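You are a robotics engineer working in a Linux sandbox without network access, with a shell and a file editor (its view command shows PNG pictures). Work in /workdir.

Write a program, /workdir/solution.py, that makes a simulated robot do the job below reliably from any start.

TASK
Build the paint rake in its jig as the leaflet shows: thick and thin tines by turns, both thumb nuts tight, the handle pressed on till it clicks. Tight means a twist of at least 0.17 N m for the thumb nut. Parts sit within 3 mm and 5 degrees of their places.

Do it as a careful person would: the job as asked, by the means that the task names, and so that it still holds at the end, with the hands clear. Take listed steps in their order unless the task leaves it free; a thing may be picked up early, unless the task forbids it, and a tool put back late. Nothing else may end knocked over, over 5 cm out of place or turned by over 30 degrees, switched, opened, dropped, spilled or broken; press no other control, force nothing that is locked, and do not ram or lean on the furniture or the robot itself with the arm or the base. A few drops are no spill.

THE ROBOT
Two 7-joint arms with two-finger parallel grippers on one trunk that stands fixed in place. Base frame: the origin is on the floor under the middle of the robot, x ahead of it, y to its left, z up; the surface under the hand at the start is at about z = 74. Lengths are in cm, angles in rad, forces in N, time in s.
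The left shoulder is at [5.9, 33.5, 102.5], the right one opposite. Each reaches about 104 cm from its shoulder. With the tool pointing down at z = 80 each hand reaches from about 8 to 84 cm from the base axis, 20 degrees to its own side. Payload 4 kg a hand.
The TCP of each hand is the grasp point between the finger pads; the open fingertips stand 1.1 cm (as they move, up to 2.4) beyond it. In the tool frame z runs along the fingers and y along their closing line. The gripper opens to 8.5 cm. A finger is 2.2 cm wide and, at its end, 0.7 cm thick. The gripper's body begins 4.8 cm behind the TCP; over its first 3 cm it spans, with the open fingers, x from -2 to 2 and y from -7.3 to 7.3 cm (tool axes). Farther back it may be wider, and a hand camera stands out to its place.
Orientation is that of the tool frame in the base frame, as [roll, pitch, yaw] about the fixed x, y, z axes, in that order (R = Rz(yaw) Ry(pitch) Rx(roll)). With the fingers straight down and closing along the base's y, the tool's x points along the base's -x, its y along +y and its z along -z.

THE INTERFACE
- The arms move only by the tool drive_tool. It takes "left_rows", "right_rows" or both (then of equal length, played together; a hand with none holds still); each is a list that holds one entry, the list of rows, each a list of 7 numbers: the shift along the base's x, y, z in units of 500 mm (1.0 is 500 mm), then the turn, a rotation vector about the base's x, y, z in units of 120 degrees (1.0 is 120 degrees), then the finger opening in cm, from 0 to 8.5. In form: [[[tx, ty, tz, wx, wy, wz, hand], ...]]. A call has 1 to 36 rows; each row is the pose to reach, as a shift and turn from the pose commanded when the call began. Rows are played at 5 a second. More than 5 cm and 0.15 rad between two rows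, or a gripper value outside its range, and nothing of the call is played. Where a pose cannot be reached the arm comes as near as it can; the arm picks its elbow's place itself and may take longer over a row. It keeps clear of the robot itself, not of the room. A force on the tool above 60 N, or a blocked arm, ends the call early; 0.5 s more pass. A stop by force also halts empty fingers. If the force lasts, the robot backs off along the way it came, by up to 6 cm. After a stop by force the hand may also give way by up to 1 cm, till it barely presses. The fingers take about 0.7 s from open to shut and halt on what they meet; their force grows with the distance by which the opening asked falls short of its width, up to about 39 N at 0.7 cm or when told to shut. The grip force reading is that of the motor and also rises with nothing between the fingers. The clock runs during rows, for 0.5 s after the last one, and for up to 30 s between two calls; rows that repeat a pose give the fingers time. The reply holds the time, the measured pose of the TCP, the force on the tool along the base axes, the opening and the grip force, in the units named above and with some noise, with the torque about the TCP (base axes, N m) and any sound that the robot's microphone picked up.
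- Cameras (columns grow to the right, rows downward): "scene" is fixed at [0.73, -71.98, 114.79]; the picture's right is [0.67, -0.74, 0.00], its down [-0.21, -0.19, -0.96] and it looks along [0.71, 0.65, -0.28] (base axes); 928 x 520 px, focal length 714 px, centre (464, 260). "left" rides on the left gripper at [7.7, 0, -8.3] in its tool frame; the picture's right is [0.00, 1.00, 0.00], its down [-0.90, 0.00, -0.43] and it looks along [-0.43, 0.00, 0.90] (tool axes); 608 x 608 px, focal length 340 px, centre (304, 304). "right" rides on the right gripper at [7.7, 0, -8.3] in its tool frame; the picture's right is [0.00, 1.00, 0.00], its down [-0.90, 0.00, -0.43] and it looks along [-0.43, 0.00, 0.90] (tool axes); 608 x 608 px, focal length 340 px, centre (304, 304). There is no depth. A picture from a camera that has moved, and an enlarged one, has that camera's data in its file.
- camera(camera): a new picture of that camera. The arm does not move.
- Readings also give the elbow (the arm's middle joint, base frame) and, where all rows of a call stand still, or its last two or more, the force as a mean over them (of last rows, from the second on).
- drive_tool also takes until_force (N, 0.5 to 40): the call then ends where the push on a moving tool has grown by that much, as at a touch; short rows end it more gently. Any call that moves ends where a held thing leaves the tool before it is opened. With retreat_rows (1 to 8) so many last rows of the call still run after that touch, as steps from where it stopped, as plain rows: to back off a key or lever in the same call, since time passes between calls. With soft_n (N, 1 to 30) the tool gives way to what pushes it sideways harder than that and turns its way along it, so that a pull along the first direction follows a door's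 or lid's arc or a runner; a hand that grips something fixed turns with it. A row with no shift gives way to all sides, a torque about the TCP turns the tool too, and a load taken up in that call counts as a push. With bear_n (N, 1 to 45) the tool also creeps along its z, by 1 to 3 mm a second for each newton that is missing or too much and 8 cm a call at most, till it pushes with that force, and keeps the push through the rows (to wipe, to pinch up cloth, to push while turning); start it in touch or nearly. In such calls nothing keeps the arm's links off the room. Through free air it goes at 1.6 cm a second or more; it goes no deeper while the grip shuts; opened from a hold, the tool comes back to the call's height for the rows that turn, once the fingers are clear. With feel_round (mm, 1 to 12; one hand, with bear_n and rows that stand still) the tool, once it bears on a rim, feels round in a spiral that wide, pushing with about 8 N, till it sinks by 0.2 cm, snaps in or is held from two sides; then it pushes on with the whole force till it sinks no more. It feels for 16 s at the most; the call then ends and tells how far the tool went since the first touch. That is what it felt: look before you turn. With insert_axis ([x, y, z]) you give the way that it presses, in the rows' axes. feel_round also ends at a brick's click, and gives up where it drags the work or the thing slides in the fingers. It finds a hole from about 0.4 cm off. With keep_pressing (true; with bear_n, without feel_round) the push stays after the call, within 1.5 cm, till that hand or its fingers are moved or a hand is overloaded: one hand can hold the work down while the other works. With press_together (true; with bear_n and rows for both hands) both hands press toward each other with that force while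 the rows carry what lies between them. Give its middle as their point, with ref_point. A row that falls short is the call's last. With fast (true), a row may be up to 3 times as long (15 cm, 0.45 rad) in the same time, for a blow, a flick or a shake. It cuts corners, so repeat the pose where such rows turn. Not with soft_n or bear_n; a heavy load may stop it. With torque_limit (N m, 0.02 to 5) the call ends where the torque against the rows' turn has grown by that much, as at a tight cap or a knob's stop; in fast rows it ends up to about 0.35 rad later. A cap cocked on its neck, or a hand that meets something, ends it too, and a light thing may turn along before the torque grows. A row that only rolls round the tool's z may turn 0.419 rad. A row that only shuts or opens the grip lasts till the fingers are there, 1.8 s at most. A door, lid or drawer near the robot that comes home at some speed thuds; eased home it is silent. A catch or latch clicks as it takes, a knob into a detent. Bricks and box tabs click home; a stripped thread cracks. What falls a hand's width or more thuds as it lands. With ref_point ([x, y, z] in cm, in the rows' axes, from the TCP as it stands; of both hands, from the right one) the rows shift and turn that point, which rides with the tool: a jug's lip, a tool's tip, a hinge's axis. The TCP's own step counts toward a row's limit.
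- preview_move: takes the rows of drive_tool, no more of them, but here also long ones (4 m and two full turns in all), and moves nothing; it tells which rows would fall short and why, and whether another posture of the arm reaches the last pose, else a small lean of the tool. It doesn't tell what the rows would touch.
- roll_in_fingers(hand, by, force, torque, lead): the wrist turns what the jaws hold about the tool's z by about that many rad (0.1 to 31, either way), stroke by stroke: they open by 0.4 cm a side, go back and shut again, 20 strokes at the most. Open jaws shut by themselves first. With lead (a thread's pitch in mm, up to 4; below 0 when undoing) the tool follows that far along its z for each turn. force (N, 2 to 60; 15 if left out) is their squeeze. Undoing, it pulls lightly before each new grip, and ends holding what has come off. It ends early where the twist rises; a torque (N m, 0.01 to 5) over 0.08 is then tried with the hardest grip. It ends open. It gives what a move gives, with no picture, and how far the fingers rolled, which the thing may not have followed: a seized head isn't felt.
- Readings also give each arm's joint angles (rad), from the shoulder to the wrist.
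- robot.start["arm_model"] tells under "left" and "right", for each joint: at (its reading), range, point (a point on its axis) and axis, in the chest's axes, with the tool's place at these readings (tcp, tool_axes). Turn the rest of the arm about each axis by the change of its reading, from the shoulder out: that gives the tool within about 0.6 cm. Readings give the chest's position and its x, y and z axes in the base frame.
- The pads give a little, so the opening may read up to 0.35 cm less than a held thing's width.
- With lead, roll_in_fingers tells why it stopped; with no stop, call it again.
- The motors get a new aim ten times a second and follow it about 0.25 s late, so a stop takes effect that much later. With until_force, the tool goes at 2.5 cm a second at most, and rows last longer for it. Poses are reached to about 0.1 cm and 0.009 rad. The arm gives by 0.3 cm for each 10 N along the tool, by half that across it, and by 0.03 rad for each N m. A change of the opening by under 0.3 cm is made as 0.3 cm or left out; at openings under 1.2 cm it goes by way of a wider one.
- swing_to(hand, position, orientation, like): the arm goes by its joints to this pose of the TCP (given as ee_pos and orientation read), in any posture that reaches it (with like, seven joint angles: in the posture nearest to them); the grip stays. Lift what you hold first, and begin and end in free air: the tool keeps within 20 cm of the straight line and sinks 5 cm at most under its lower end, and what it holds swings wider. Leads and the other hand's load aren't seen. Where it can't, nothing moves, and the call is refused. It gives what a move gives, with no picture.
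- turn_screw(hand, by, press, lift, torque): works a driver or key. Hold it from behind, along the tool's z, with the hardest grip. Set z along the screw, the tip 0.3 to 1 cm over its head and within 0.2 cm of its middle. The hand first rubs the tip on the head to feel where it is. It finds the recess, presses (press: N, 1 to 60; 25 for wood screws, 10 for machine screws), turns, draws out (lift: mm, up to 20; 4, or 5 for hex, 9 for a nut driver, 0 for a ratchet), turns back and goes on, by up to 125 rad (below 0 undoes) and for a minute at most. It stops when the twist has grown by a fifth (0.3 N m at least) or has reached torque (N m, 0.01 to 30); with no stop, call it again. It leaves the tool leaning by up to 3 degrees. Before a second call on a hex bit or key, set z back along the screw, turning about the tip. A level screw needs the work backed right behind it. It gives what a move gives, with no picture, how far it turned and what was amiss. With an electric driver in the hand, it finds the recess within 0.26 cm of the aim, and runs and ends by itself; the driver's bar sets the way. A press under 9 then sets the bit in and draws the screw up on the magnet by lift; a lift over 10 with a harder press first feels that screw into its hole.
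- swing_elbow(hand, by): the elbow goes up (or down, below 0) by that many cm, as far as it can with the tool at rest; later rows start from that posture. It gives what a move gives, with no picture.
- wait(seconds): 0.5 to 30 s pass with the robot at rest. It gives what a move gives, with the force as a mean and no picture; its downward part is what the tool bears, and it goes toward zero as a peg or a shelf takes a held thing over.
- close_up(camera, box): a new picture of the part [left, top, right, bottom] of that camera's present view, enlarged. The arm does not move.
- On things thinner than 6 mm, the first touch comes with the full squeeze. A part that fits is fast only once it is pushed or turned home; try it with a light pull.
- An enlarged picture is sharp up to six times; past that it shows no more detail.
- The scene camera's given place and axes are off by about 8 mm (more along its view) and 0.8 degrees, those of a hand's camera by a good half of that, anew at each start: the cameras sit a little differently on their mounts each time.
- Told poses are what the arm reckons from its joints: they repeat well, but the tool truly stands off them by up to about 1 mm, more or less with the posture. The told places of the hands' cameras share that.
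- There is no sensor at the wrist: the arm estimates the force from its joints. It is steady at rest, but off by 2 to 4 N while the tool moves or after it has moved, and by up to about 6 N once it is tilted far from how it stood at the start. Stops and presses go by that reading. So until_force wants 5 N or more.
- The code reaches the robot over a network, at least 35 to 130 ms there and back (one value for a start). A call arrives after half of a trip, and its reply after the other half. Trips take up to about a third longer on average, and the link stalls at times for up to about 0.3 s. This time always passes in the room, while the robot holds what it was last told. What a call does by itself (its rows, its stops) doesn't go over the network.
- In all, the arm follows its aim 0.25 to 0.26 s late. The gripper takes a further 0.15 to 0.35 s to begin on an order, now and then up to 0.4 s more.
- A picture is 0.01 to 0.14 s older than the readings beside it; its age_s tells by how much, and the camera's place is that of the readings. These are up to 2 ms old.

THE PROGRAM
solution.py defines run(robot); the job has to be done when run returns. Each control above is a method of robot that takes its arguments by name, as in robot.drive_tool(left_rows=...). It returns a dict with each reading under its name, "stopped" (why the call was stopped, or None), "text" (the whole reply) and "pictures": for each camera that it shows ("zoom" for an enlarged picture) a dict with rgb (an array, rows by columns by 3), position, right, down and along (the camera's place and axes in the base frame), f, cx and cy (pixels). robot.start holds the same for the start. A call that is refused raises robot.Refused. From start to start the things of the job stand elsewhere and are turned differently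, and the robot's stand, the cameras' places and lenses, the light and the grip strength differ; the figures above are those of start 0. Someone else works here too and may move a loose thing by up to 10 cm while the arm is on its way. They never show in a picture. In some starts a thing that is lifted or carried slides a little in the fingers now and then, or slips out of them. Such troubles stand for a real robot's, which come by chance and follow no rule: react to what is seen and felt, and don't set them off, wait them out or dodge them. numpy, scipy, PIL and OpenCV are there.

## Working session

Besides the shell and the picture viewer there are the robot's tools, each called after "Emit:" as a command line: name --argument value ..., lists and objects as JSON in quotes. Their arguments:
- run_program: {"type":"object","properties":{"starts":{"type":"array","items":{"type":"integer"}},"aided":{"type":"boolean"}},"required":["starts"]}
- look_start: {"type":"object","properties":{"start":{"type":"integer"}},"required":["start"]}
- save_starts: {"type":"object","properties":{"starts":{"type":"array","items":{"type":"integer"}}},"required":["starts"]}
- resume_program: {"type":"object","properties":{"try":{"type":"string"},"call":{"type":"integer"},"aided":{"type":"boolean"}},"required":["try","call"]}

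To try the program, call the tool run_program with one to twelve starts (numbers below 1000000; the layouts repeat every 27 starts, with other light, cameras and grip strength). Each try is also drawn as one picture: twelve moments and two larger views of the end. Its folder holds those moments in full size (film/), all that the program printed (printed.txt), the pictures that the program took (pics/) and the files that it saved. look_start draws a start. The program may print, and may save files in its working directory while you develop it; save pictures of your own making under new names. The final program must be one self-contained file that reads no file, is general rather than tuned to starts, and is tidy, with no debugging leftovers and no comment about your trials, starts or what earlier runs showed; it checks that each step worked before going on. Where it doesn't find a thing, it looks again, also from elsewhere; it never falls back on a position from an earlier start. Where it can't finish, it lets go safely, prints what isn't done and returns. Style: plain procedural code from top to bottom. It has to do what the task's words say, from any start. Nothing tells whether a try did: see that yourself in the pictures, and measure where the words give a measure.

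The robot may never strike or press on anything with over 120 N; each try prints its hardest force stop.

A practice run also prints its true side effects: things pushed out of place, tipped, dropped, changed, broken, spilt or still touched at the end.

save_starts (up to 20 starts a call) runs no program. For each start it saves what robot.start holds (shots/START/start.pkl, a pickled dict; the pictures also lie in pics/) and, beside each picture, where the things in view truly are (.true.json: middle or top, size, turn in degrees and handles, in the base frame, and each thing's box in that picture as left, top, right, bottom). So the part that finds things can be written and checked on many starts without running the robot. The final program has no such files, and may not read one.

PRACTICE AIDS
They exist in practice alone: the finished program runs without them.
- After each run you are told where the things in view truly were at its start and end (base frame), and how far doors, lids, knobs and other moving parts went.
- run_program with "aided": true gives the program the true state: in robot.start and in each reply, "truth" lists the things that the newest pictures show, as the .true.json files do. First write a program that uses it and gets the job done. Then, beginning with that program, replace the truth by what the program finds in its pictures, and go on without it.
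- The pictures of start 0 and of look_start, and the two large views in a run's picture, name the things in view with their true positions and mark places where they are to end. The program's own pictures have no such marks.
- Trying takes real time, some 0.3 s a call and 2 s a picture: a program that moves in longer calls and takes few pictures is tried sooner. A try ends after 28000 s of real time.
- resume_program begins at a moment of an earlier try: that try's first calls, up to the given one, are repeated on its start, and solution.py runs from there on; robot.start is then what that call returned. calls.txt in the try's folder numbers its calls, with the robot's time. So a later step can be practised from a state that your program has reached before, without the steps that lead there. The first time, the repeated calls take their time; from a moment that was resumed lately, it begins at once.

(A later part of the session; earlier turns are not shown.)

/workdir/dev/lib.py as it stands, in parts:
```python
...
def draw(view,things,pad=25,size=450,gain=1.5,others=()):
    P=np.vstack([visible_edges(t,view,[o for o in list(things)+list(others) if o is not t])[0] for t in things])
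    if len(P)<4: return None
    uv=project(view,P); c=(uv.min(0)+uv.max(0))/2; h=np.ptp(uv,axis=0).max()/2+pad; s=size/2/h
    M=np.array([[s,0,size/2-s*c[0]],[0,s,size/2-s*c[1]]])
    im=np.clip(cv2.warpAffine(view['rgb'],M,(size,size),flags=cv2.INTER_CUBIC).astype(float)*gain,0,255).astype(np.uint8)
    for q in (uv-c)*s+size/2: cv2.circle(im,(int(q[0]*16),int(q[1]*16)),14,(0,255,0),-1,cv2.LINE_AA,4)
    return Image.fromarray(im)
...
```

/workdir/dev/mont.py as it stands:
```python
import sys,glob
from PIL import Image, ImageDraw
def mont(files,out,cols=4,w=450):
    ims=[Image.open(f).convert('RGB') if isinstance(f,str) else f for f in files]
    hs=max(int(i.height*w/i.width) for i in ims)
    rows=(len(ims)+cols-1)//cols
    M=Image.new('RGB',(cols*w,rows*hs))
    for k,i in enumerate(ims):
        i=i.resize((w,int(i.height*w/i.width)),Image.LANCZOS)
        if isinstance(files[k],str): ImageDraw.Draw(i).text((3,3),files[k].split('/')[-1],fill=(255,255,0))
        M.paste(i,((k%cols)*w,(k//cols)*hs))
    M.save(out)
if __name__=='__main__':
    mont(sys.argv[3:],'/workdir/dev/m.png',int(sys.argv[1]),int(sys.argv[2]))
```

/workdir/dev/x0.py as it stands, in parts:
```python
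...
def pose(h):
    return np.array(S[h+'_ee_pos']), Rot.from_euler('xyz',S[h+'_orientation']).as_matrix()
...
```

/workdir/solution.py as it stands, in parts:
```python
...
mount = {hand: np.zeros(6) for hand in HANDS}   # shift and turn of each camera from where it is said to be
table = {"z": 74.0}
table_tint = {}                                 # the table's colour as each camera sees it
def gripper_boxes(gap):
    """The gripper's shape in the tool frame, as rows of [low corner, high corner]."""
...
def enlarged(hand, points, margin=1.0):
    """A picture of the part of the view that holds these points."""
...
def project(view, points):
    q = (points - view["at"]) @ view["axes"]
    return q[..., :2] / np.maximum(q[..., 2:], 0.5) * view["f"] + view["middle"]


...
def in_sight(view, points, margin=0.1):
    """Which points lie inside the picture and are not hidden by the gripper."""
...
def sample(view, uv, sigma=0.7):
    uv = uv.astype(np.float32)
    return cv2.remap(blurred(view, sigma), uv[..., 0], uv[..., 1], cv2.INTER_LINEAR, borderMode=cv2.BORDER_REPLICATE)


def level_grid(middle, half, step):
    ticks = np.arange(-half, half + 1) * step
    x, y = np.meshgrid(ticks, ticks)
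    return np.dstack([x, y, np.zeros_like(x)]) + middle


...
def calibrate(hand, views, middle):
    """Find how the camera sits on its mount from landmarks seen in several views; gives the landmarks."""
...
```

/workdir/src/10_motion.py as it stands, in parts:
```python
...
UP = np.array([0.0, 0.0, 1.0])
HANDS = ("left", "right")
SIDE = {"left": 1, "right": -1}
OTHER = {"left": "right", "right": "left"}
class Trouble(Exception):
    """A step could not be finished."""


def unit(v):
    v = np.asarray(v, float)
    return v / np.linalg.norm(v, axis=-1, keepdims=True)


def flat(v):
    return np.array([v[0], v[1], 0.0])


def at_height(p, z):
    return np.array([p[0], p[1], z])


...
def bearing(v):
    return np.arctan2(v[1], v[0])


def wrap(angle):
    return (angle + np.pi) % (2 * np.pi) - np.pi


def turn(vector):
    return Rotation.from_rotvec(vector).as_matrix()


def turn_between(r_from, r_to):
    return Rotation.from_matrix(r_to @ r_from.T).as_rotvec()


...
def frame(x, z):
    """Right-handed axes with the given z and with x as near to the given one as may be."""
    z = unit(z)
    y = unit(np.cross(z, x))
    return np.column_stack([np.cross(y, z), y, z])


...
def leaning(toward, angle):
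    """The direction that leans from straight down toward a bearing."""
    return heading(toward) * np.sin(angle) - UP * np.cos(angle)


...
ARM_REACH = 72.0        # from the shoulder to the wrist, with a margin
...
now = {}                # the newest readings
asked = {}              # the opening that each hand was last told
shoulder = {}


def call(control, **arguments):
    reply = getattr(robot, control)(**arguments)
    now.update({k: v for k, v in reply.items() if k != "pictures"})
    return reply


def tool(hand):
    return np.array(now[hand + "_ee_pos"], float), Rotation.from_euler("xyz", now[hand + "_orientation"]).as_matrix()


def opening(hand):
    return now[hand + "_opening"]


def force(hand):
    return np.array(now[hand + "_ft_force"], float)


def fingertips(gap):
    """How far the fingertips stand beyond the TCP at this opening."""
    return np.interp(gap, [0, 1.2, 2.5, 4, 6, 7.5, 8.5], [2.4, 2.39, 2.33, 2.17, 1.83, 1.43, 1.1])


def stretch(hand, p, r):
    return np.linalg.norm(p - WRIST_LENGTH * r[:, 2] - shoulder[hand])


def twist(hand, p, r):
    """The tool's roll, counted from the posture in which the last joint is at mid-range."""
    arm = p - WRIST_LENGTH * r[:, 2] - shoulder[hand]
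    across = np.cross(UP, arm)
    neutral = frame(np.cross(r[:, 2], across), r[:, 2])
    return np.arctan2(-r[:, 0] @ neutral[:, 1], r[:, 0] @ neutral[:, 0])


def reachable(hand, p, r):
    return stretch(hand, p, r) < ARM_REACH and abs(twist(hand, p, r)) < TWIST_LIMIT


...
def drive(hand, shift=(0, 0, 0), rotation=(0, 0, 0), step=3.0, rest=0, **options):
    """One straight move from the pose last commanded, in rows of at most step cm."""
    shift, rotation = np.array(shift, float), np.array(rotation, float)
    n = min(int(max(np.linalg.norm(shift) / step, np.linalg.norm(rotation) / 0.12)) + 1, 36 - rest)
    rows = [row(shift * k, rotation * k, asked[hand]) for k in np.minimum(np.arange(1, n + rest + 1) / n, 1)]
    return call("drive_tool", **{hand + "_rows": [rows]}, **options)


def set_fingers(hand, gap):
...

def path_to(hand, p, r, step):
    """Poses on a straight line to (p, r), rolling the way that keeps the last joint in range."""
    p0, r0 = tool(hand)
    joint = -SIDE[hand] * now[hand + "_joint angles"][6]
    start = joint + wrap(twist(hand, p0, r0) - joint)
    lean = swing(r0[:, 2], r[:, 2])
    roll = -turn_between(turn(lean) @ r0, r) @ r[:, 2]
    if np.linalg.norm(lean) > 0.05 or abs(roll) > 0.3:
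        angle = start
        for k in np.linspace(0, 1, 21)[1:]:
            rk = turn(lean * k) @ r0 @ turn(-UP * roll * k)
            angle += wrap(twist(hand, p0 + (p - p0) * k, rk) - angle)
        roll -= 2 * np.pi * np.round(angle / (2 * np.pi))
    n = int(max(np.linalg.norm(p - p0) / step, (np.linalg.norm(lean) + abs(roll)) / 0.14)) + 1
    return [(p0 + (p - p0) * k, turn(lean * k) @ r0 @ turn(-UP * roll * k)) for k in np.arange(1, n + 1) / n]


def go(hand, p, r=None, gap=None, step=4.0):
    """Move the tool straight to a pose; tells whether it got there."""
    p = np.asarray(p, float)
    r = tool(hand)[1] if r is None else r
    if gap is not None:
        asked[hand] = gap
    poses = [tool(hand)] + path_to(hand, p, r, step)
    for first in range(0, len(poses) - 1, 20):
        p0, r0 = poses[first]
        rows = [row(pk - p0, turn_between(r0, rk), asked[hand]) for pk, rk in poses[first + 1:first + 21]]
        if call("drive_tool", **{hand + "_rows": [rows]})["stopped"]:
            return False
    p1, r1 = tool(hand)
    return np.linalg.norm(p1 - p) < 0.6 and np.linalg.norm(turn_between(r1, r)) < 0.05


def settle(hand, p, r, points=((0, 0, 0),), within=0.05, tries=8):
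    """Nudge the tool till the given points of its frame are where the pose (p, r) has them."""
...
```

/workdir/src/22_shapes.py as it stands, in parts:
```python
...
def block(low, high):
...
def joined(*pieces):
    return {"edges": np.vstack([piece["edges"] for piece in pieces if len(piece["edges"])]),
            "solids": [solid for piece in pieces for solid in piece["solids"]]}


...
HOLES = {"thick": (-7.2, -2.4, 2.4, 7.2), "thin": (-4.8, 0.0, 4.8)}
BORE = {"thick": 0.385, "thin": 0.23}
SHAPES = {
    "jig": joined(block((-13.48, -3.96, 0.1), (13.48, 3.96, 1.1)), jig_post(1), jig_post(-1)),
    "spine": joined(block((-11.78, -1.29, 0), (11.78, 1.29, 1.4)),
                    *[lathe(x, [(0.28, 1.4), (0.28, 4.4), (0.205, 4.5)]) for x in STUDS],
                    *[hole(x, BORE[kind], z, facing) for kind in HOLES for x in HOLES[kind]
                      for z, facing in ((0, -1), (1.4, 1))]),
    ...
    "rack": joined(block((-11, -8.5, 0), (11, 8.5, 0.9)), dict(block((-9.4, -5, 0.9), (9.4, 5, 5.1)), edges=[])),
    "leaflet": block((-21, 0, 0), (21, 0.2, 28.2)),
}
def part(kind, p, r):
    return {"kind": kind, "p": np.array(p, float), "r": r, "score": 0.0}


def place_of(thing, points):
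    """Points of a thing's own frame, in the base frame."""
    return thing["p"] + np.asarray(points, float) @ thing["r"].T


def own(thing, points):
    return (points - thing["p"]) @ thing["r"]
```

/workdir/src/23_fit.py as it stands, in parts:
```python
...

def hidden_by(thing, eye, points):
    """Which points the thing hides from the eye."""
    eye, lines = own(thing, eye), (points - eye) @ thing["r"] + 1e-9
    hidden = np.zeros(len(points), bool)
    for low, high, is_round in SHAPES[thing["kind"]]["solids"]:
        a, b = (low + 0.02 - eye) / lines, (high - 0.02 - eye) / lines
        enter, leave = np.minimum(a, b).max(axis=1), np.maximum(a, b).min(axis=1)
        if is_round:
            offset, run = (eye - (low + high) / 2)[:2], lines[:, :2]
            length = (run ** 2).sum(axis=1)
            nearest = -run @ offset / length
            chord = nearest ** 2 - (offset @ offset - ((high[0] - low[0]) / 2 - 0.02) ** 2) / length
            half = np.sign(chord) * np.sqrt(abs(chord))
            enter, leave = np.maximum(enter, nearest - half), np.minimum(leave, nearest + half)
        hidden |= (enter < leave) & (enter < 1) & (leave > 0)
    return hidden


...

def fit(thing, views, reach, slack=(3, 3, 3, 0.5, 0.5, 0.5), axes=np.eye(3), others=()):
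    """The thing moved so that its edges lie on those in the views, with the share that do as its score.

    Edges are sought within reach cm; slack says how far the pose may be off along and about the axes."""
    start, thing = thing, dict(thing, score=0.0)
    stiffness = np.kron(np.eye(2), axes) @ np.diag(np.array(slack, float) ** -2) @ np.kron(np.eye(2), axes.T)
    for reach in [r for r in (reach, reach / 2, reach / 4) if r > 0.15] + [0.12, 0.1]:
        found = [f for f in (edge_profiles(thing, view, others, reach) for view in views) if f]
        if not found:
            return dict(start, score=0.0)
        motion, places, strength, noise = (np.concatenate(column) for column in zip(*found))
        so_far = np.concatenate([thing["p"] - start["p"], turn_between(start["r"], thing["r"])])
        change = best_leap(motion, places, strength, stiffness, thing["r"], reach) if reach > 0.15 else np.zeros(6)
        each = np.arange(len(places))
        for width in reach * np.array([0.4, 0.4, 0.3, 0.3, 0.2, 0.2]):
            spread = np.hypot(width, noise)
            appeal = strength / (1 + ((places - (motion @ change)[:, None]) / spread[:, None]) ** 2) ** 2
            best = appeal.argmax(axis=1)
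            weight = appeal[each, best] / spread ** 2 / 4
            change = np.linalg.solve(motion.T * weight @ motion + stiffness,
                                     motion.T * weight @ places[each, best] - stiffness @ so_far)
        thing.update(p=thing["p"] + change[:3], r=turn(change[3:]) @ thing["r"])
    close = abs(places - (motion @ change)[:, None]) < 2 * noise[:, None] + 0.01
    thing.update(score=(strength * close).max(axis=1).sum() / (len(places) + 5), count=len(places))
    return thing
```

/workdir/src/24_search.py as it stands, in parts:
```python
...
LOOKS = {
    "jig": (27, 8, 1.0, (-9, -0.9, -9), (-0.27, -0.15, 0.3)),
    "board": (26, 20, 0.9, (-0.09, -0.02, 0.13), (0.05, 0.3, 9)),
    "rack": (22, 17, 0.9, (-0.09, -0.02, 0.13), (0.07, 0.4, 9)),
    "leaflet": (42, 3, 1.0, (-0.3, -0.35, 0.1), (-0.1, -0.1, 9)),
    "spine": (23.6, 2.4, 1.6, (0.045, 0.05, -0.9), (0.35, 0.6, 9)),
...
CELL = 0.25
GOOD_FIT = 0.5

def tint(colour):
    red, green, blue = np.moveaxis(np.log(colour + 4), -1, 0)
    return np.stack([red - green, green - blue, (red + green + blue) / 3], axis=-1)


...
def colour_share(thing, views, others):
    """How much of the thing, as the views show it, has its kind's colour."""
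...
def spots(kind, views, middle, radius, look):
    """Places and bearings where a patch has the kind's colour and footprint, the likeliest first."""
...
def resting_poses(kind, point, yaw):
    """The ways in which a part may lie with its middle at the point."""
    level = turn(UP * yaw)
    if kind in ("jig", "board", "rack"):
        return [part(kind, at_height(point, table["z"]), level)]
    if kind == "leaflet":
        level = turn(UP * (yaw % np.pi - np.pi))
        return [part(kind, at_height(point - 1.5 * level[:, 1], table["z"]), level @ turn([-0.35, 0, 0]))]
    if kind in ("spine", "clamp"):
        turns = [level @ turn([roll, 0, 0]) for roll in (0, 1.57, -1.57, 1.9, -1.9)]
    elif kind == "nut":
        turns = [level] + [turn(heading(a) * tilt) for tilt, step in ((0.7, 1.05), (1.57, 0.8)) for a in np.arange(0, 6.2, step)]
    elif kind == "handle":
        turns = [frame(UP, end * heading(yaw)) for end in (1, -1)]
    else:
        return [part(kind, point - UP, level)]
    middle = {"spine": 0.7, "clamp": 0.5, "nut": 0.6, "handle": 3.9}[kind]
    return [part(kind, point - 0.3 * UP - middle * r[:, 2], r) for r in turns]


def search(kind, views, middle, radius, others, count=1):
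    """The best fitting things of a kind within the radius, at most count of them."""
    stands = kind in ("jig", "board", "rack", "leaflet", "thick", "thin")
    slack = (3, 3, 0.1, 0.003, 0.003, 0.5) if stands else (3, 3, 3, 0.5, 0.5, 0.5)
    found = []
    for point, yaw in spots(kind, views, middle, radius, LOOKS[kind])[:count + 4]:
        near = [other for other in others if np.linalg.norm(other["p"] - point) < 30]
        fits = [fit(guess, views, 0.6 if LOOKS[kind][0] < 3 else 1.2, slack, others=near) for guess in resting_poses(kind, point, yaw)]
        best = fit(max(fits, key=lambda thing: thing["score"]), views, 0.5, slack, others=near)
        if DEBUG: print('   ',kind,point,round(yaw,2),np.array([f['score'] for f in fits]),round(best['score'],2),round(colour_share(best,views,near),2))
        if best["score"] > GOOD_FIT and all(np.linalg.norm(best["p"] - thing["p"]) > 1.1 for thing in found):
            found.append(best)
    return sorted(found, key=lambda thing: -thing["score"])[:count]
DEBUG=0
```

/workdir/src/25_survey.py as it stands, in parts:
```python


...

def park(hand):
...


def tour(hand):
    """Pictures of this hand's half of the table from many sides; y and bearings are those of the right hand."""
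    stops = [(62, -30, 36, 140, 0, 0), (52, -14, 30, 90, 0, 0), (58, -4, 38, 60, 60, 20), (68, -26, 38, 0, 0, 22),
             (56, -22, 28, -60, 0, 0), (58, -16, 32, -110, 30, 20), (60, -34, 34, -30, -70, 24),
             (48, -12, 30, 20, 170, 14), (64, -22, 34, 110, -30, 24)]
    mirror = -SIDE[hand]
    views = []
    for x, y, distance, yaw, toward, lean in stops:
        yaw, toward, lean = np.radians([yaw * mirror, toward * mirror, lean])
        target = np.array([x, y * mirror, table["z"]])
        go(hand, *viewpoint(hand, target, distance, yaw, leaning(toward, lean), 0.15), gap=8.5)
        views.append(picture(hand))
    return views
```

```bash
cd /workdir; python3 - <<'E'
s=open('src/24_search.py').read()
a=s.index('def search(')
s=s[:a]+'''def search(kind, views, middle, radius, others, count=1):
    """The best fitting things of a kind within the radius, at most count of them."""
    slack = ON_TABLE if kind in ("jig", "board", "rack", "thick", "thin") else FREE
    found = []
    for point, yaw in spots(kind, views, middle, radius, LOOKS[kind])[:count + 5]:
        near = [other for other in others if np.linalg.norm(other["p"] - point) < 30]
        fits = []
        for guess in resting_poses(kind, point, yaw):
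            fits.append(fit(guess, views, 0.6 if LOOKS[kind][0] < 3 else 1.2, slack, others=near))
            if fits[-1]["score"] > SURE_FIT:
                break
        best = fit(max(fits, key=lambda thing: thing["score"]), views, 0.5, slack, others=near)
        if DEBUG: print('   ',kind,point,round(yaw,2),np.array([f['score'] for f in fits]),round(best['score'],2),round(colour_share(best,views,near),2)) #D
        alone = all(np.linalg.norm(best["p"] - thing["p"]) > 1.1 for thing in found + near if thing["kind"] == kind)
        if best["score"] > GOOD_FIT and alone and colour_share(best, views, near) > 0.45:
            found.append(best)
        if sum(thing["score"] > SURE_FIT for thing in found) == count:
            break
    return sorted(found, key=lambda thing: -thing["score"])[:count]


def find_leaflet(views):
    """The leaflet, which leans back from the long white line of its foot."""
    for point, yaw in spots("leaflet", views, np.array([75, 0, 0]), 45, LOOKS["leaflet"]):
        if abs(np.cos(yaw)) < 0.6:
            level = turn(UP * (yaw - np.pi))
            return [part("leaflet", at_height(point - 1.5 * level[:, 1], table["z"]), level @ turn([-0.3, 0, 0]))]
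    return []
DEBUG=0 #D
'''
s=s.replace('''    if kind == "leaflet":
        level = turn(UP * (yaw % np.pi - np.pi))
        return [part(kind, at_height(point - 1.5 * level[:, 1], table["z"]), level @ turn([-0.35, 0, 0]))]
''','')
s=s.replace("GOOD_FIT = 0.5","GOOD_FIT, SURE_FIT = 0.5, 0.74")
open('src/24_search.py','w').write(s)
s=open('src/23_fit.py').read()
s=s.replace("slack=(3, 3, 3, 0.5, 0.5, 0.5), axes","slack=FREE, axes")
s=s.replace('''def hidden_by(''','''FREE = (3, 3, 3, 0.5, 0.5, 0.5)                 # how far a pose may be off: along and about three axes
ON_TABLE = (3, 3, 0.1, 0.003, 0.003, 0.5)


def hidden_by(''')
open('src/23_fit.py','w').write(s)
s=open('src/22_shapes.py').read()
s=s.replace("block((-21, 0, 0), (21, 0.2, 28.2))","block((-21.5, 0, 0), (21.5, 8, 28.2))")
open('src/22_shapes.py','w').write(s)

s=open('src/25_survey.py').read()
s+='''

def survey():
    """Set up both cameras and find everything on the table."""
    park("left")
    views, marks = [], []
    for hand in ("right", "left"):
        own_views, points = [], None
        while points is None:
            if len(own_views) > 20:
                raise Trouble("the %s camera finds too few landmarks" % hand)
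            own_views += tour(hand, 3.0 * len(own_views) / 9)
            points = calibrate(hand, own_views, np.array([57, 18 * SIDE[hand], table["z"] + 0.3]))
        park(hand)
        grid = level_grid(np.array([55, 15 * SIDE[hand], table["z"]]), 35, 0.8)
        table_tint[hand] = np.median(np.vstack([tint(sample(view, project(view, grid)))[in_sight(view, grid)]
                                                for view in own_views]), axis=0)
        views += own_views
        marks += list(points[:, 2])
    table["z"] = np.median([z for z in marks if abs(z - table["z"]) < 0.5])
    things.extend(find_leaflet(views))
    for kind in ("board", "rack", "jig", "clamp", "spine", "handle", "nut"):
        things.extend(search(kind, views, np.array([62, -8, 0]), 55, things, 2 if kind == "nut" else 1))
    for rack in all_of("rack"):
        for kind in HOLES:
            things.extend(search(kind, views, rack["p"], 12, things, len(HOLES[kind])))
'''
s=s.replace('def tour(hand):','def tour(hand, shift):').replace('np.array([x, y * mirror, table["z"]])','np.array([x - shift, y * mirror, table["z"]])')
open('src/25_survey.py','w').write(s)

s=open('src/10_motion.py').read()
s=s.replace('''    """A step could not be finished."""
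''','''    """A step could not be finished."""


class Mishap(Exception):
    """One go at a step failed; the step is begun again."""
''')
s=s.replace('''shoulder = {}

''','''shoulder = {}
things = []             # all that is known on the table
held = {}               # for a hand that holds something: the thing, and its place and axes in the tool frame

''',1)
s=s.replace('''    now.update({k: v for k, v in reply.items() if k != "pictures"})
    return reply
''','''    now.update({k: v for k, v in reply.items() if k != "pictures"})
    if control!='camera' and control!='close_up': trace(control,arguments,reply) #D
    for hand, (thing, grip_p, grip_r) in list(held.items()):
        p, r = tool(hand)
        thing.update(p=p + r @ grip_p, r=r @ grip_r)
        if "left the tool" in (reply["stopped"] or "") or opening(hand) < 0.2:
            del held[hand]
            raise Mishap("the %s slipped out of the fingers" % thing["kind"])
    return reply
''')
open('src/10_motion.py','w').write(s)
E
cat > src/30_clear.py <<'E'


# ---------------------------------------------------------------- moving clear of things

CAMERA_AND_WRIST = np.array([((3.8, -2.5, -13.0), (11.0, 2.5, -7.3)), ((-5.5, -5.5, -31.0), (5.5, 5.5, -15.0))])
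CORNERS = np.array(list(np.ndindex(2, 2, 2)))


def all_of(kind):
    return [thing for thing in things if thing["kind"] == kind]


def others_than(*some):
    """The things on the table, without the given ones and without what the hands hold."""
    some += tuple(thing for thing, _, _ in held.values())
    return [thing for thing in things if not any(thing is one for one in some)]


def hand_body(p, r, gap):
    """A gripper with its camera and wrist, as a thing of its own."""
    gap = round(gap, 1)
    if gap not in SHAPES:
        SHAPES[gap] = joined(*[block(*box) for box in np.vstack([gripper_boxes(gap), CAMERA_AND_WRIST])])
    return part(gap, p, r)


def skin(thing):
    """Some points on a thing's surface, with all its corners."""
    shape = SHAPES[thing["kind"]]
    if "skin" not in shape:
        corners = [low + CORNERS * (high - low) for low, high, is_round in shape["solids"] if not is_round]
        shape["skin"] = np.vstack([shape["edges"][::len(shape["edges"]) // 250 + 1, :3]] + corners)
    return place_of(thing, shape["skin"])


def distance_to(thing, points):
    """The least distance from the points to the thing, below zero where one is inside."""
    points, least = own(thing, points), np.inf
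    for low, high, is_round in SHAPES[thing["kind"]]["solids"]:
        out = abs(points - (low + high) / 2)
        if is_round:
            out[:, :2] = np.column_stack([np.hypot(out[:, 0], out[:, 1]), np.zeros(len(out))])
        out -= (high - low) / 2
        least = min(least, (np.linalg.norm(np.maximum(out, 0), axis=1) + np.minimum(out.max(axis=1), 0)).min())
    return least


def clearance(body, obstacles, enough=1.0):
    """How far a body keeps from the table and from the obstacles, up to enough."""
    points = skin(body)
    least = min(enough, points[:, 2].min() - table["z"])
    for thing in obstacles:
        theirs = skin(thing)
        if least > 0 and (points.min(axis=0) < theirs.max(axis=0) + enough).all() and (
                theirs.min(axis=0) < points.max(axis=0) + enough).all():
            least = min(least, distance_to(thing, points), distance_to(body, theirs))
    return least


def bodies_at(hand, p, r, gap=None):
    """The gripper and what it holds, as they would be at a pose."""
    bodies = [hand_body(p, r, opening(hand) if gap is None else gap)]
    if hand in held:
        thing, grip_p, grip_r = held[hand]
        bodies.append(part(thing["kind"], p + r @ grip_p, r @ grip_r))
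    return bodies


def room_at(hand, p, r, gap=None, enough=1.0):
    obstacles = others_than() + bodies_at(OTHER[hand], *tool(OTHER[hand]))
    return min(clearance(body, obstacles, enough) for body in bodies_at(hand, p, r, gap))


def travel(hand, p, r, gap=None):
    """Go to a pose by the lowest way that keeps clear of everything."""
    p0, r0 = tool(hand)
    wanted = min(1.5, room_at(hand, p0, r0, gap, 2) - 0.05, room_at(hand, p, r, gap, 2) - 0.05)
    ways = [[(p, r)]]
    for rise in (0, 2, 5, 9, 14):
        height = max(p0[2], p[2]) + rise
        for back in (0, 8, 16):
            ways.append([(at_height(q, height) - back * unit(flat(q - shoulder[hand])) * (q[0] > 55), s)
                         for q, s in ((p0, r0), (p, r))] + [(p, r)])
    for way in ways:
        poses = [pose for a, b in zip([(p0, r0)] + way, way) for pose in path_between(hand, *a, *b, 1.5)]
        if all(stretch(hand, *pose) < ARM_REACH + 1 and room_at(hand, *pose, gap, 2) >= wanted for pose in poses):
            break
    else:
        raise Mishap("no free way for the %s hand" % hand)
    for q, s in way:
        if not go(hand, q, s, gap):
            raise Mishap("the %s hand was stopped on its way" % hand)
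E
python3 - <<'E'
s=open('/workdir/src/10_motion.py').read()
s=s.replace('''def path_to(hand, p, r, step):
    """Poses on a straight line to (p, r), rolling the way that keeps the last joint in range."""
    p0, r0 = tool(hand)
    joint = -SIDE[hand] * now[hand + "_joint angles"][6]
    start = joint + wrap(twist(hand, p0, r0) - joint)
''','''def path_between(hand, p0, r0, p, r, step):
    """Poses on a straight line to (p, r), rolling the way that keeps the last joint in range."""
    start = twist(hand, p0, r0)
    if np.allclose(r0, tool(hand)[1], atol=0.05):
        joint = -SIDE[hand] * now[hand + "_joint angles"][6]
        start = joint + wrap(start - joint)
''')
s=s.replace("[tool(hand)] + path_to(hand, p, r, step)","[tool(hand)] + path_between(hand, *tool(hand), p, r, step)")
open('/workdir/src/10_motion.py','w').write(s)
E
cat > src/40_pick.py <<'E'


# ---------------------------------------------------------------- picking up and putting down

BARS = ("spine", "clamp")
# Where a kind may be gripped (points of its own frame, the best first), its width there,
# and how far the fingertips should reach past that point.
GRIPS = {
    "spine": ([(u, 0, 0.7) for u in (0, 2, -2, 4, -4, 6, -6)], 2.6, 0.5),
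    "clamp": ([(u, 0, 0.5) for u in (0, 2, -2, 4, -4, 6, -6)], 2.6, 0.32),
    "nut": ([(0, 0, 0.6)], 2.45, 0.35),
    "thick": ([(0, 0, 0.5)], 1.2, 0.3),
    "thin": ([(0, 0, 0.5)], 1.2, 0.3),
    "handle": ([(0, 0, 1.1)], 2.8, 1.0),
}
IN_FINGERS = (0.5, 0.1, 0.5, 0.03, 0.2, 0.03)


def middle_of(thing):
    return place_of(thing, (0, 0, 3.9) if thing["kind"] == "handle" else GRIPS[thing["kind"]][0][0])


def ready_to_mount(thing, r):
    """Whether a tool with these axes has the thing the right way up for the jig."""
    return -r[:, 2] @ thing["r"][:, 2] > np.cos(0.07 if thing["kind"] == "nut" else 0.35)


def grip_choices(hand, thing):
    """Ways to grip a thing where it lies, as (cost, place, axes, width), the cheapest first."""
    kind, (points, width, past) = thing["kind"], GRIPS[thing["kind"]]
    axis = thing["r"][:, 0 if kind in BARS else 2]
    outward = bearing(thing["p"] - shoulder[hand])
    own_ways = [way for way in np.vstack([thing["r"].T, -thing["r"].T])[[1, 2, 4, 5] if kind in BARS else [2, 5]] if way[2] < -0.7]
    leans = [leaning(outward + side, lean) for lean in (0.15, 0.3, 0.45) for side in (0, 0.7, -0.7, 1.6, -1.6)]
    choices = []
    for z in own_ways + [-UP] + leans:
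        end_on = abs(z @ axis) > 0.99
        for x in map(heading, np.arange(16) * np.pi / 8) if end_on else (axis, -axis):
            r = frame(x, z)
            across = abs(r[:, 1] @ thing["r"])
            on_edge = kind in BARS and across[2] > across[1]
            askew = np.arccos(min(across.max(), 1)) if kind in BARS else 0
            span = (2 * points[0][2] if on_edge else width) + 2.4 * np.sin(askew)
            cost = 3 * np.arccos(-z[2]) + 6 * askew + 3 * (not ready_to_mount(thing, r)) + 0.3 * x[1] * SIDE[hand]
            for rank, point in enumerate(points):
                for short in (0, 0.2, 0.4):
                    p = place_of(thing, point) + z * (past + 0.4 * on_edge - short - fingertips(span))
                    off_middle = abs(abs(point[0]) - 4 * on_edge)
                    if reachable(hand, p, r) and reachable(hand, p - 6 * z, r):
                        choices.append((cost + 0.2 * off_middle + 4 * short + 0.15 * twist(hand, p, r) ** 2, p, r, span))
    return sorted(choices, key=lambda choice: choice[0])


def best_grip(hand, thing):
    """The cheapest grip with room for the fingers, as (cost, place, axes, width, opening), or None."""
    obstacles, best = others_than(thing), None
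    for cost, p, r, width in grip_choices(hand, thing)[:400]:
        if best and cost > best[0]:
            break
        if clearance(hand_body(p, r, width), obstacles) < 0.1:
            continue
        for spare in (1.6, 0.9, 0.5):
            room = clearance(hand_body(p - 0.4 * r[:, 2], r, width + spare), obstacles, 0.5)
            worth = cost + 6 * (0.5 - room) + 0.5 / spare
            if room > 0.1 and (not best or worth < best[0]):
                best = worth, p, r, width, width + spare
    return best


def look_again(thing, views, reach=1.0, slack=FREE):
    """Refit a thing that should be where it was; tells whether it is."""
    found = fit(thing, views, reach, slack, others=others_than(thing))
    note('look',thing,found) #D
    if found["score"] > GOOD_FIT:
        thing.update(found)
    return found["score"] > GOOD_FIT


def take_hold(hand, thing):
    p, r = tool(hand)
    held[hand] = thing, (thing["p"] - p) @ r, r.T @ thing["r"]


def check_hold(hand, slack=IN_FINGERS):
    """Measure how the held thing sits in the fingers."""
    thing = held[hand][0]
    view = enlarged(hand, skin(thing), 0.8)
    for reach, loose in ((0.5, 1), (1.5, 4)):
        found = fit(thing, [view], reach, loose * np.array(slack), tool(hand)[1])
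        note('hold',thing,found,tool(hand)[1],[view]) #D
        if found["score"] > GOOD_FIT:
            thing.update(found)
            return take_hold(hand, thing)
    raise Mishap("the %s is not seen in the fingers" % thing["kind"])


def pick(hand, thing):
    """Grip a thing where it lies and lift it."""
    views = []
    for back in (7.0, 3.0):
        grip = best_grip(hand, thing)
        if grip is None:
            raise Mishap("no room to grip the %s" % thing["kind"])
        _, p, r, width, gap = grip
        travel(hand, p - back * r[:, 2], r, gap)
        views.append(enlarged(hand, skin(thing), 1.5))
        if not look_again(thing, views, 0.8, (0.5, 0.5, 0.15, 0.05, 0.05, 0.1)):
            raise Mishap("the %s is not where it was" % thing["kind"])
    _, p, r, width, gap = best_grip(hand, thing) or grip
    travel(hand, p - 3 * r[:, 2], r, gap)
    settle(hand, p - 2 * r[:, 2], r, [(0, 0, 2)], 0.06, 3)
    stopped = drive(hand, 2 * r[:, 2], until_force=8)["stopped"]
    if stopped and (p - tool(hand)[0]) @ r[:, 2] > 0.35:
        drive(hand, -3 * r[:, 2])
        raise Mishap("the fingers met something beside the %s" % thing["kind"])
    settle(hand, p, r, [(0, 0, 2)], 0.06, 0 if stopped else 2)
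    if abs(set_fingers(hand, 0) - width) > 0.7:
        set_fingers(hand, gap)
        drive(hand, -3 * r[:, 2])
        raise Mishap("the fingers missed the %s" % thing["kind"])
    take_hold(hand, thing)
    drive(hand, 5.0 * UP if thing["kind"] in BORE else 3.0 * UP)
    check_hold(hand)


def let_go(hand, spare=1.2, back=3.0):
    held.pop(hand, None)
    set_fingers(hand, min(opening(hand) + spare, 8.5))
    drive(hand, -back * tool(hand)[1][:, 2])
E
cat > dev/devtools.py <<'E'


import pickle,time
np.set_printoptions(precision=2,suppress=True,linewidth=200)
NOTES=[];LOGF=open('log.txt','w')
def log(*a): print(*a,file=LOGF,flush=True)
def trace(control,arguments,reply):
    extra=[l for l in reply['text'].split('\n') if not l.startswith(('left_','right_','chest','t:')) and 'joints allow' not in l]
    h='left' if 'left_rows' in arguments or arguments.get('hand')=='left' else 'right'
    opts={k:v for k,v in arguments.items() if not k.endswith('rows')}
    if extra or opts or reply['stopped']: log('  call',control,opts,'t',now['t'],h,tool(h)[0],'F',force(h),'op',opening(h),reply['stopped'] or '',extra)
def note(tag,old,new,axes=np.eye(3),views=None):
    log('t%.0f'%now['t'],tag,old['kind'],'p',new['p'],'d',(new['p']-old['p'])@axes,'rot',np.degrees(turn_between(old['r'],new['r'])@axes),'s%.2f n%d'%(new['score'],new.get('count',0)),'#%d'%len(NOTES))
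    if views is None:
        import sys
        views=sys._getframe(1).f_locals['views']
    NOTES.append(1)
    pickle.dump(dict(tag=tag,old=dict(old),new=dict(new),views=[{k:({} if k=='blurred' else v) for k,v in w.items() if k!='tint'} for w in views],things=[dict(t) for t in others_than(old)]),open('n%03d.pkl'%(len(NOTES)-1),'wb'))
def begin(bot):
    global robot
    robot=bot
    now.update({k:v for k,v in bot.start.items() if k!='pictures'})
    for h in HANDS:
        asked[h]=8.5 if opening(h)>8.3 else (0 if now[h+'_finger_force']>10 else opening(h))
        shoulder[h]=np.array([5.9,33.5*SIDE[h],102.5])
def save_state(name):
    pickle.dump(dict(things=things,held=held,mount=mount,table=table,table_tint=table_tint,asked=asked),open(name,'wb'))
def load_state(name):
    S=pickle.load(open(name,'rb'))
    things.extend(S['things']);held.update(S['held']);mount.update(S['mount']);table.update(S['table']);table_tint.update(S['table_tint']);asked.update(S['asked'])
E
cat > dev/build.sh <<'E'
#!/bin/bash
# build.sh [run.py]: dev build ; build.sh final: strips #D lines
cd /workdir
if [ "$1" = final ]; then cat src/*.py | grep -v '#D$' > solution.py; else cat src/*.py dev/devtools.py $1 > solution.py; fi
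python3 -m py_compile solution.py
E
chmod +x dev/build.sh
cat > dev/r1.py <<'E'
def run(bot):
    begin(bot)
    survey()
    for t in things: log(t['kind'],t['p'],'%.2f'%t['score'])
    save_state('state.pkl')
    for kind,hand in (('spine','right'),('thick','left'),('thin','left'),('clamp','right'),('nut','right'),('handle','right')):
        t=all_of(kind)[0]
        try:
            t0=time.time()
            pick(hand,t)
            log('picked',kind,held[hand][1],opening(hand),'%.1f'%(time.time()-t0))
            drive(hand,-UP*(4.9 if kind in BORE else 2.9),until_force=8)
            let_go(hand)
        except Mishap as e:
            log('MISHAP',e); let_go(hand)
        park(hand)
E
dev/build.sh dev/r1.py
```

```text
(no output)
```

Emit:
run_program --starts '[1]'

```text
start 1: the program ran to its end; ended at 195 s after 140 calls; force stops 0; side effects: none; picture: runs/010_start1/film.png
truly, at the start (base frame, cm): rake jig middle [55.8, -0.8, 77.3], turned 17.0 degrees; rake spine middle [55.3, -23.1, 77.1], turned 102.0 degrees; thick tine middle [57.5, 26.4, 77.6], turned -90.0 degrees; thin tine middle [62.5, 39.6, 77.6], turned -90.0 degrees; thick tine middle [57.5, 39.6, 77.6], turned -90.0 degrees; thin tine middle [62.5, 30.8, 77.6], turned -90.0 degrees; thick tine middle [62.5, 35.2, 77.6], turned -90.0 degrees; thin tine middle [57.5, 30.8, 77.6], turned -90.0 degrees; thick tine middle [57.5, 35.2, 77.6], turned -90.0 degrees; clamp bar middle [61.1, -26.8, 76.1], turned -86.0 degrees; thumb nut middle [66.4, -14.0, 75.5], turned 169.0 degrees; thumb nut middle [71.7, -24.6, 75.5], turned 132.0 degrees; rake handle middle [72.0, -35.8, 76.3], turned -33.0 degrees; parts board middle [60.5, 33.0, 76.5], turned -90.0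 degrees; parts board middle [62.8, -26.6, 74.4], turned -86.0 degrees
truly, at the end (base frame, cm): rake jig middle [55.8, -0.8, 77.3], turned 17.0 degrees; rake spine middle [55.4, -23.0, 77.1], turned 102.0 degrees; thick tine middle [57.5, 26.4, 77.6], turned -90.0 degrees; thin tine middle [62.5, 39.6, 77.6], turned -90.0 degrees; thick tine middle [57.6, 39.6, 77.6], turned -90.0 degrees; thin tine middle [62.5, 30.8, 77.6], turned -90.0 degrees; thick tine middle [62.5, 35.2, 77.6], turned -90.0 degrees; thin tine middle [57.5, 30.8, 77.6], turned -90.0 degrees; thick tine middle [57.5, 35.2, 77.6], turned -90.0 degrees; clamp bar middle [61.2, -26.7, 76.1], turned -86.0 degrees; thumb nut middle [66.5, -14.1, 75.5], turned 169.0 degrees; thumb nut middle [71.7, -24.6, 75.5], turned 132.0 degrees; rake handle middle [72.2, -35.6, 76.2], turned 54.0 degrees; parts board middle [60.5, 33.0, 76.5], turned -90.0 degrees; parts board middle [62.8, -26.6, 74.4], turned -86.0 degrees; paint-stained t-shirt middle [66.0, 58.5, 79.4], its own corners (two of the hem, then the upper outer ends) [[68.1, 67.9, 74.2], [67.7, 64.2, 74.1], [58.2, 68.4, 76.1], [64.4, 68.0, 74.2]], the middle of its top edge [66.1, 53.6, 83.9], 12% lying open
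```

```bash
cd /workdir; cat runs/010_start1/log.txt; cat > dev/notes.py <<'E'
exec(open('/workdir/dev/lib.py').read())
run=glob.glob('/workdir/runs/'+sys.argv[1]+'*')[0];ims=[]
for a in sys.argv[2:]:
    N=pickle.load(open(f'{run}/n{int(a):03d}.pkl','rb'))
    for v in N['views'][-2:]:
        im=draw(v,[N['new']],40,480,1.4,[] if N['tag']=='hold' else N['things']) or Image.fromarray(v['rgb']); ims.append(im)
mont(ims,'/workdir/dev/m.png',min(4,len(ims)),480)
E
python3 dev/notes.py 010 2 5 8 11 14 17 16
```

```text
leaflet [77.51  6.88 73.96] 0.00
board [ 62.82 -26.81  73.81] 0.78
rack [60.46 33.03 73.94] 0.77
jig [55.79 -0.89 73.89] 0.81
clamp [ 61.14 -26.91  74.79] 0.87
spine [ 55.32 -23.22  74.82] 0.87
handle [ 68.75 -33.82  76.24] 0.81
nut [ 66.37 -14.09  74.77] 0.86
nut [ 71.69 -24.75  74.73] 0.85
thick [57.45 39.64 79.02] 0.86
thick [57.47 26.47 78.97] 0.85
thick [57.46 35.27 78.97] 0.84
thick [62.47 35.26 78.97] 0.82
thin [57.47 30.85 78.98] 0.81
thin [62.46 30.83 79.03] 0.76
thin [62.46 39.64 79.02] 0.74
t78 look spine p [ 55.31 -23.17  74.86] d [-0.01  0.05  0.04] rot [ 0.16 -0.08 -0.08] s0.88 n234 #0
t79 look spine p [ 55.32 -23.18  74.84] d [ 0.01 -0.01 -0.02] rot [-0.01 -0.07 -0.02] s0.89 n426 #1
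  call drive_tool {'until_force': 8} t 84.2 right [ 55.33 -23.2   77.32] F [-1.  -1.9  0.7] op 4.19  []
t88 hold spine p [ 55.35 -23.17  77.86] d [ 0.02  0.08 -0.04] rot [0.61 0.03 0.11] s0.86 n141 #2
picked spine [0.04 0.06 2.47] 2.59 9.1
  call drive_tool {'until_force': 8} t 89.5 right [ 55.33 -23.29  77.4 ] F [ 0.8 -1.6 -0.9] op 2.59  []
t98 look thick p [57.47 39.67 79.05] d [0.01 0.03 0.03] rot [-0.79 -0.64 -0.2 ] s0.80 n39 #3
t99 look thick p [57.47 39.65 79.11] d [ 0.01 -0.02  0.06] rot [-0.28 -0.2  -0.21] s0.84 n78 #4
  call drive_tool {'until_force': 8} t 103.1 left [57.46 39.63 81.62] F [ 0.7 -0.6 -0.5] op 2.85  []
t106 hold thick p [57.5  39.74 84.08] d [-0.01 -0.03  0.01] rot [ 0.59 -1.34  0.03] s0.78 n59 #5
picked thick [-0.01 -0.04  2.64] 1.22 5.4
  call drive_tool {'until_force': 8} t 108.9 left [57.36 39.61 81.76] F [ 1.6 -0.7 -1.5] op 1.22  []
t117 look thin p [57.44 30.92 78.97] d [-0.03  0.07 -0.  ] rot [ 0.05 -0.42 -0.03] s0.72 n29 #6
t119 look thin p [57.43 30.91 78.98] d [-0.   -0.01  0.01] rot [-0.17 -0.45 -0.16] s0.74 n58 #7
  call drive_tool {'until_force': 8} t 121.9 left [57.47 30.93 81.56] F [ 0.3 -0.7 -0.2] op 2.82  []
t125 hold thin p [57.51 30.9  84.14] d [ 0.05 -0.08 -0.11] rot [-0.51 -1.37 -0.01] s0.78 n53 #8
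picked thin [ 0.03 -0.03  2.48] 1.22 5.7
  call drive_tool {'until_force': 8} t 127.6 left [57.43 30.93 81.68] F [ 1.4 -0.5  0.1] op 1.22  []
t135 look clamp p [ 61.15 -26.85  74.81] d [0.01 0.06 0.02] rot [ 0.2  -0.38  0.01] s0.87 n121 #9
t137 look clamp p [ 61.15 -26.85  74.83] d [ 0.   -0.    0.02] rot [ 0.15  0.26 -0.01] s0.89 n215 #10
  call drive_tool {'until_force': 8} t 140.1 right [ 61.06 -24.92  77.3 ] F [-1.1 -2.3 -0.8] op 3.46  []
t144 hold clamp p [ 61.19 -26.88  77.93] d [-0.03  0.1  -0.03] rot [ 0.41  0.27 -0.05] s0.86 n83 #11
picked clamp [-2.03  0.11  2.46] 2.59 6.6
  call drive_tool {'until_force': 8} t 145.8 right [ 61.   -24.88  77.47] F [ 0.  -1.9  0.1] op 2.59  []
t154 look nut p [ 66.36 -14.04  74.82] d [-0.01  0.04  0.05] rot [-0.04  0.41 -0.18] s0.81 n70 #12
t155 look nut p [ 66.45 -14.02  74.91] d [0.09 0.02 0.09] rot [-0.32 -1.93 -0.39] s0.86 n139 #13
  call drive_tool {'until_force': 8} t 159.4 right [ 66.48 -13.98  77.47] F [ 1.1 -1.1  0.6] op 4.06  []
t162 hold nut p [ 66.58 -14.14  77.92] d [0.02 0.16 0.  ] rot [ 0.22  0.16 -0.03] s0.80 n59 #14
picked nut [-0.05  0.17  2.58] 2.5 6.0
  call drive_tool {'until_force': 8} t 164.1 right [ 66.52 -14.03  77.55] F [-0.6 -0.2 -0.2] op 2.5  []
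t176 look handle p [ 68.97 -33.45  76.21] d [ 0.23  0.37 -0.03] rot [ 0.05 -0.74 -0.01] s0.82 n97 #15
t178 look handle p [ 68.97 -33.45  76.18] d [-0.    0.   -0.03] rot [ 0.16 -0.23 -0.02] s0.87 n194 #16
  call drive_tool {'until_force': 8} t 182.2 right [ 69.88 -34.08  77.42] F [ 1.4 -0.3  1.5] op 4.42  []
t185 hold handle p [ 68.87 -33.57  79.2 ] d [-0.    0.12  0.05] rot [-0.11  1.09 -0.69] s0.86 n88 #17
picked handle [-1.09  0.1   1.27] 2.75 6.4
  call drive_tool {'until_force': 8} t 186.9 right [ 69.87 -34.1   77.54] F [ 0.5 -1.5  1. ] op 2.75  []
```

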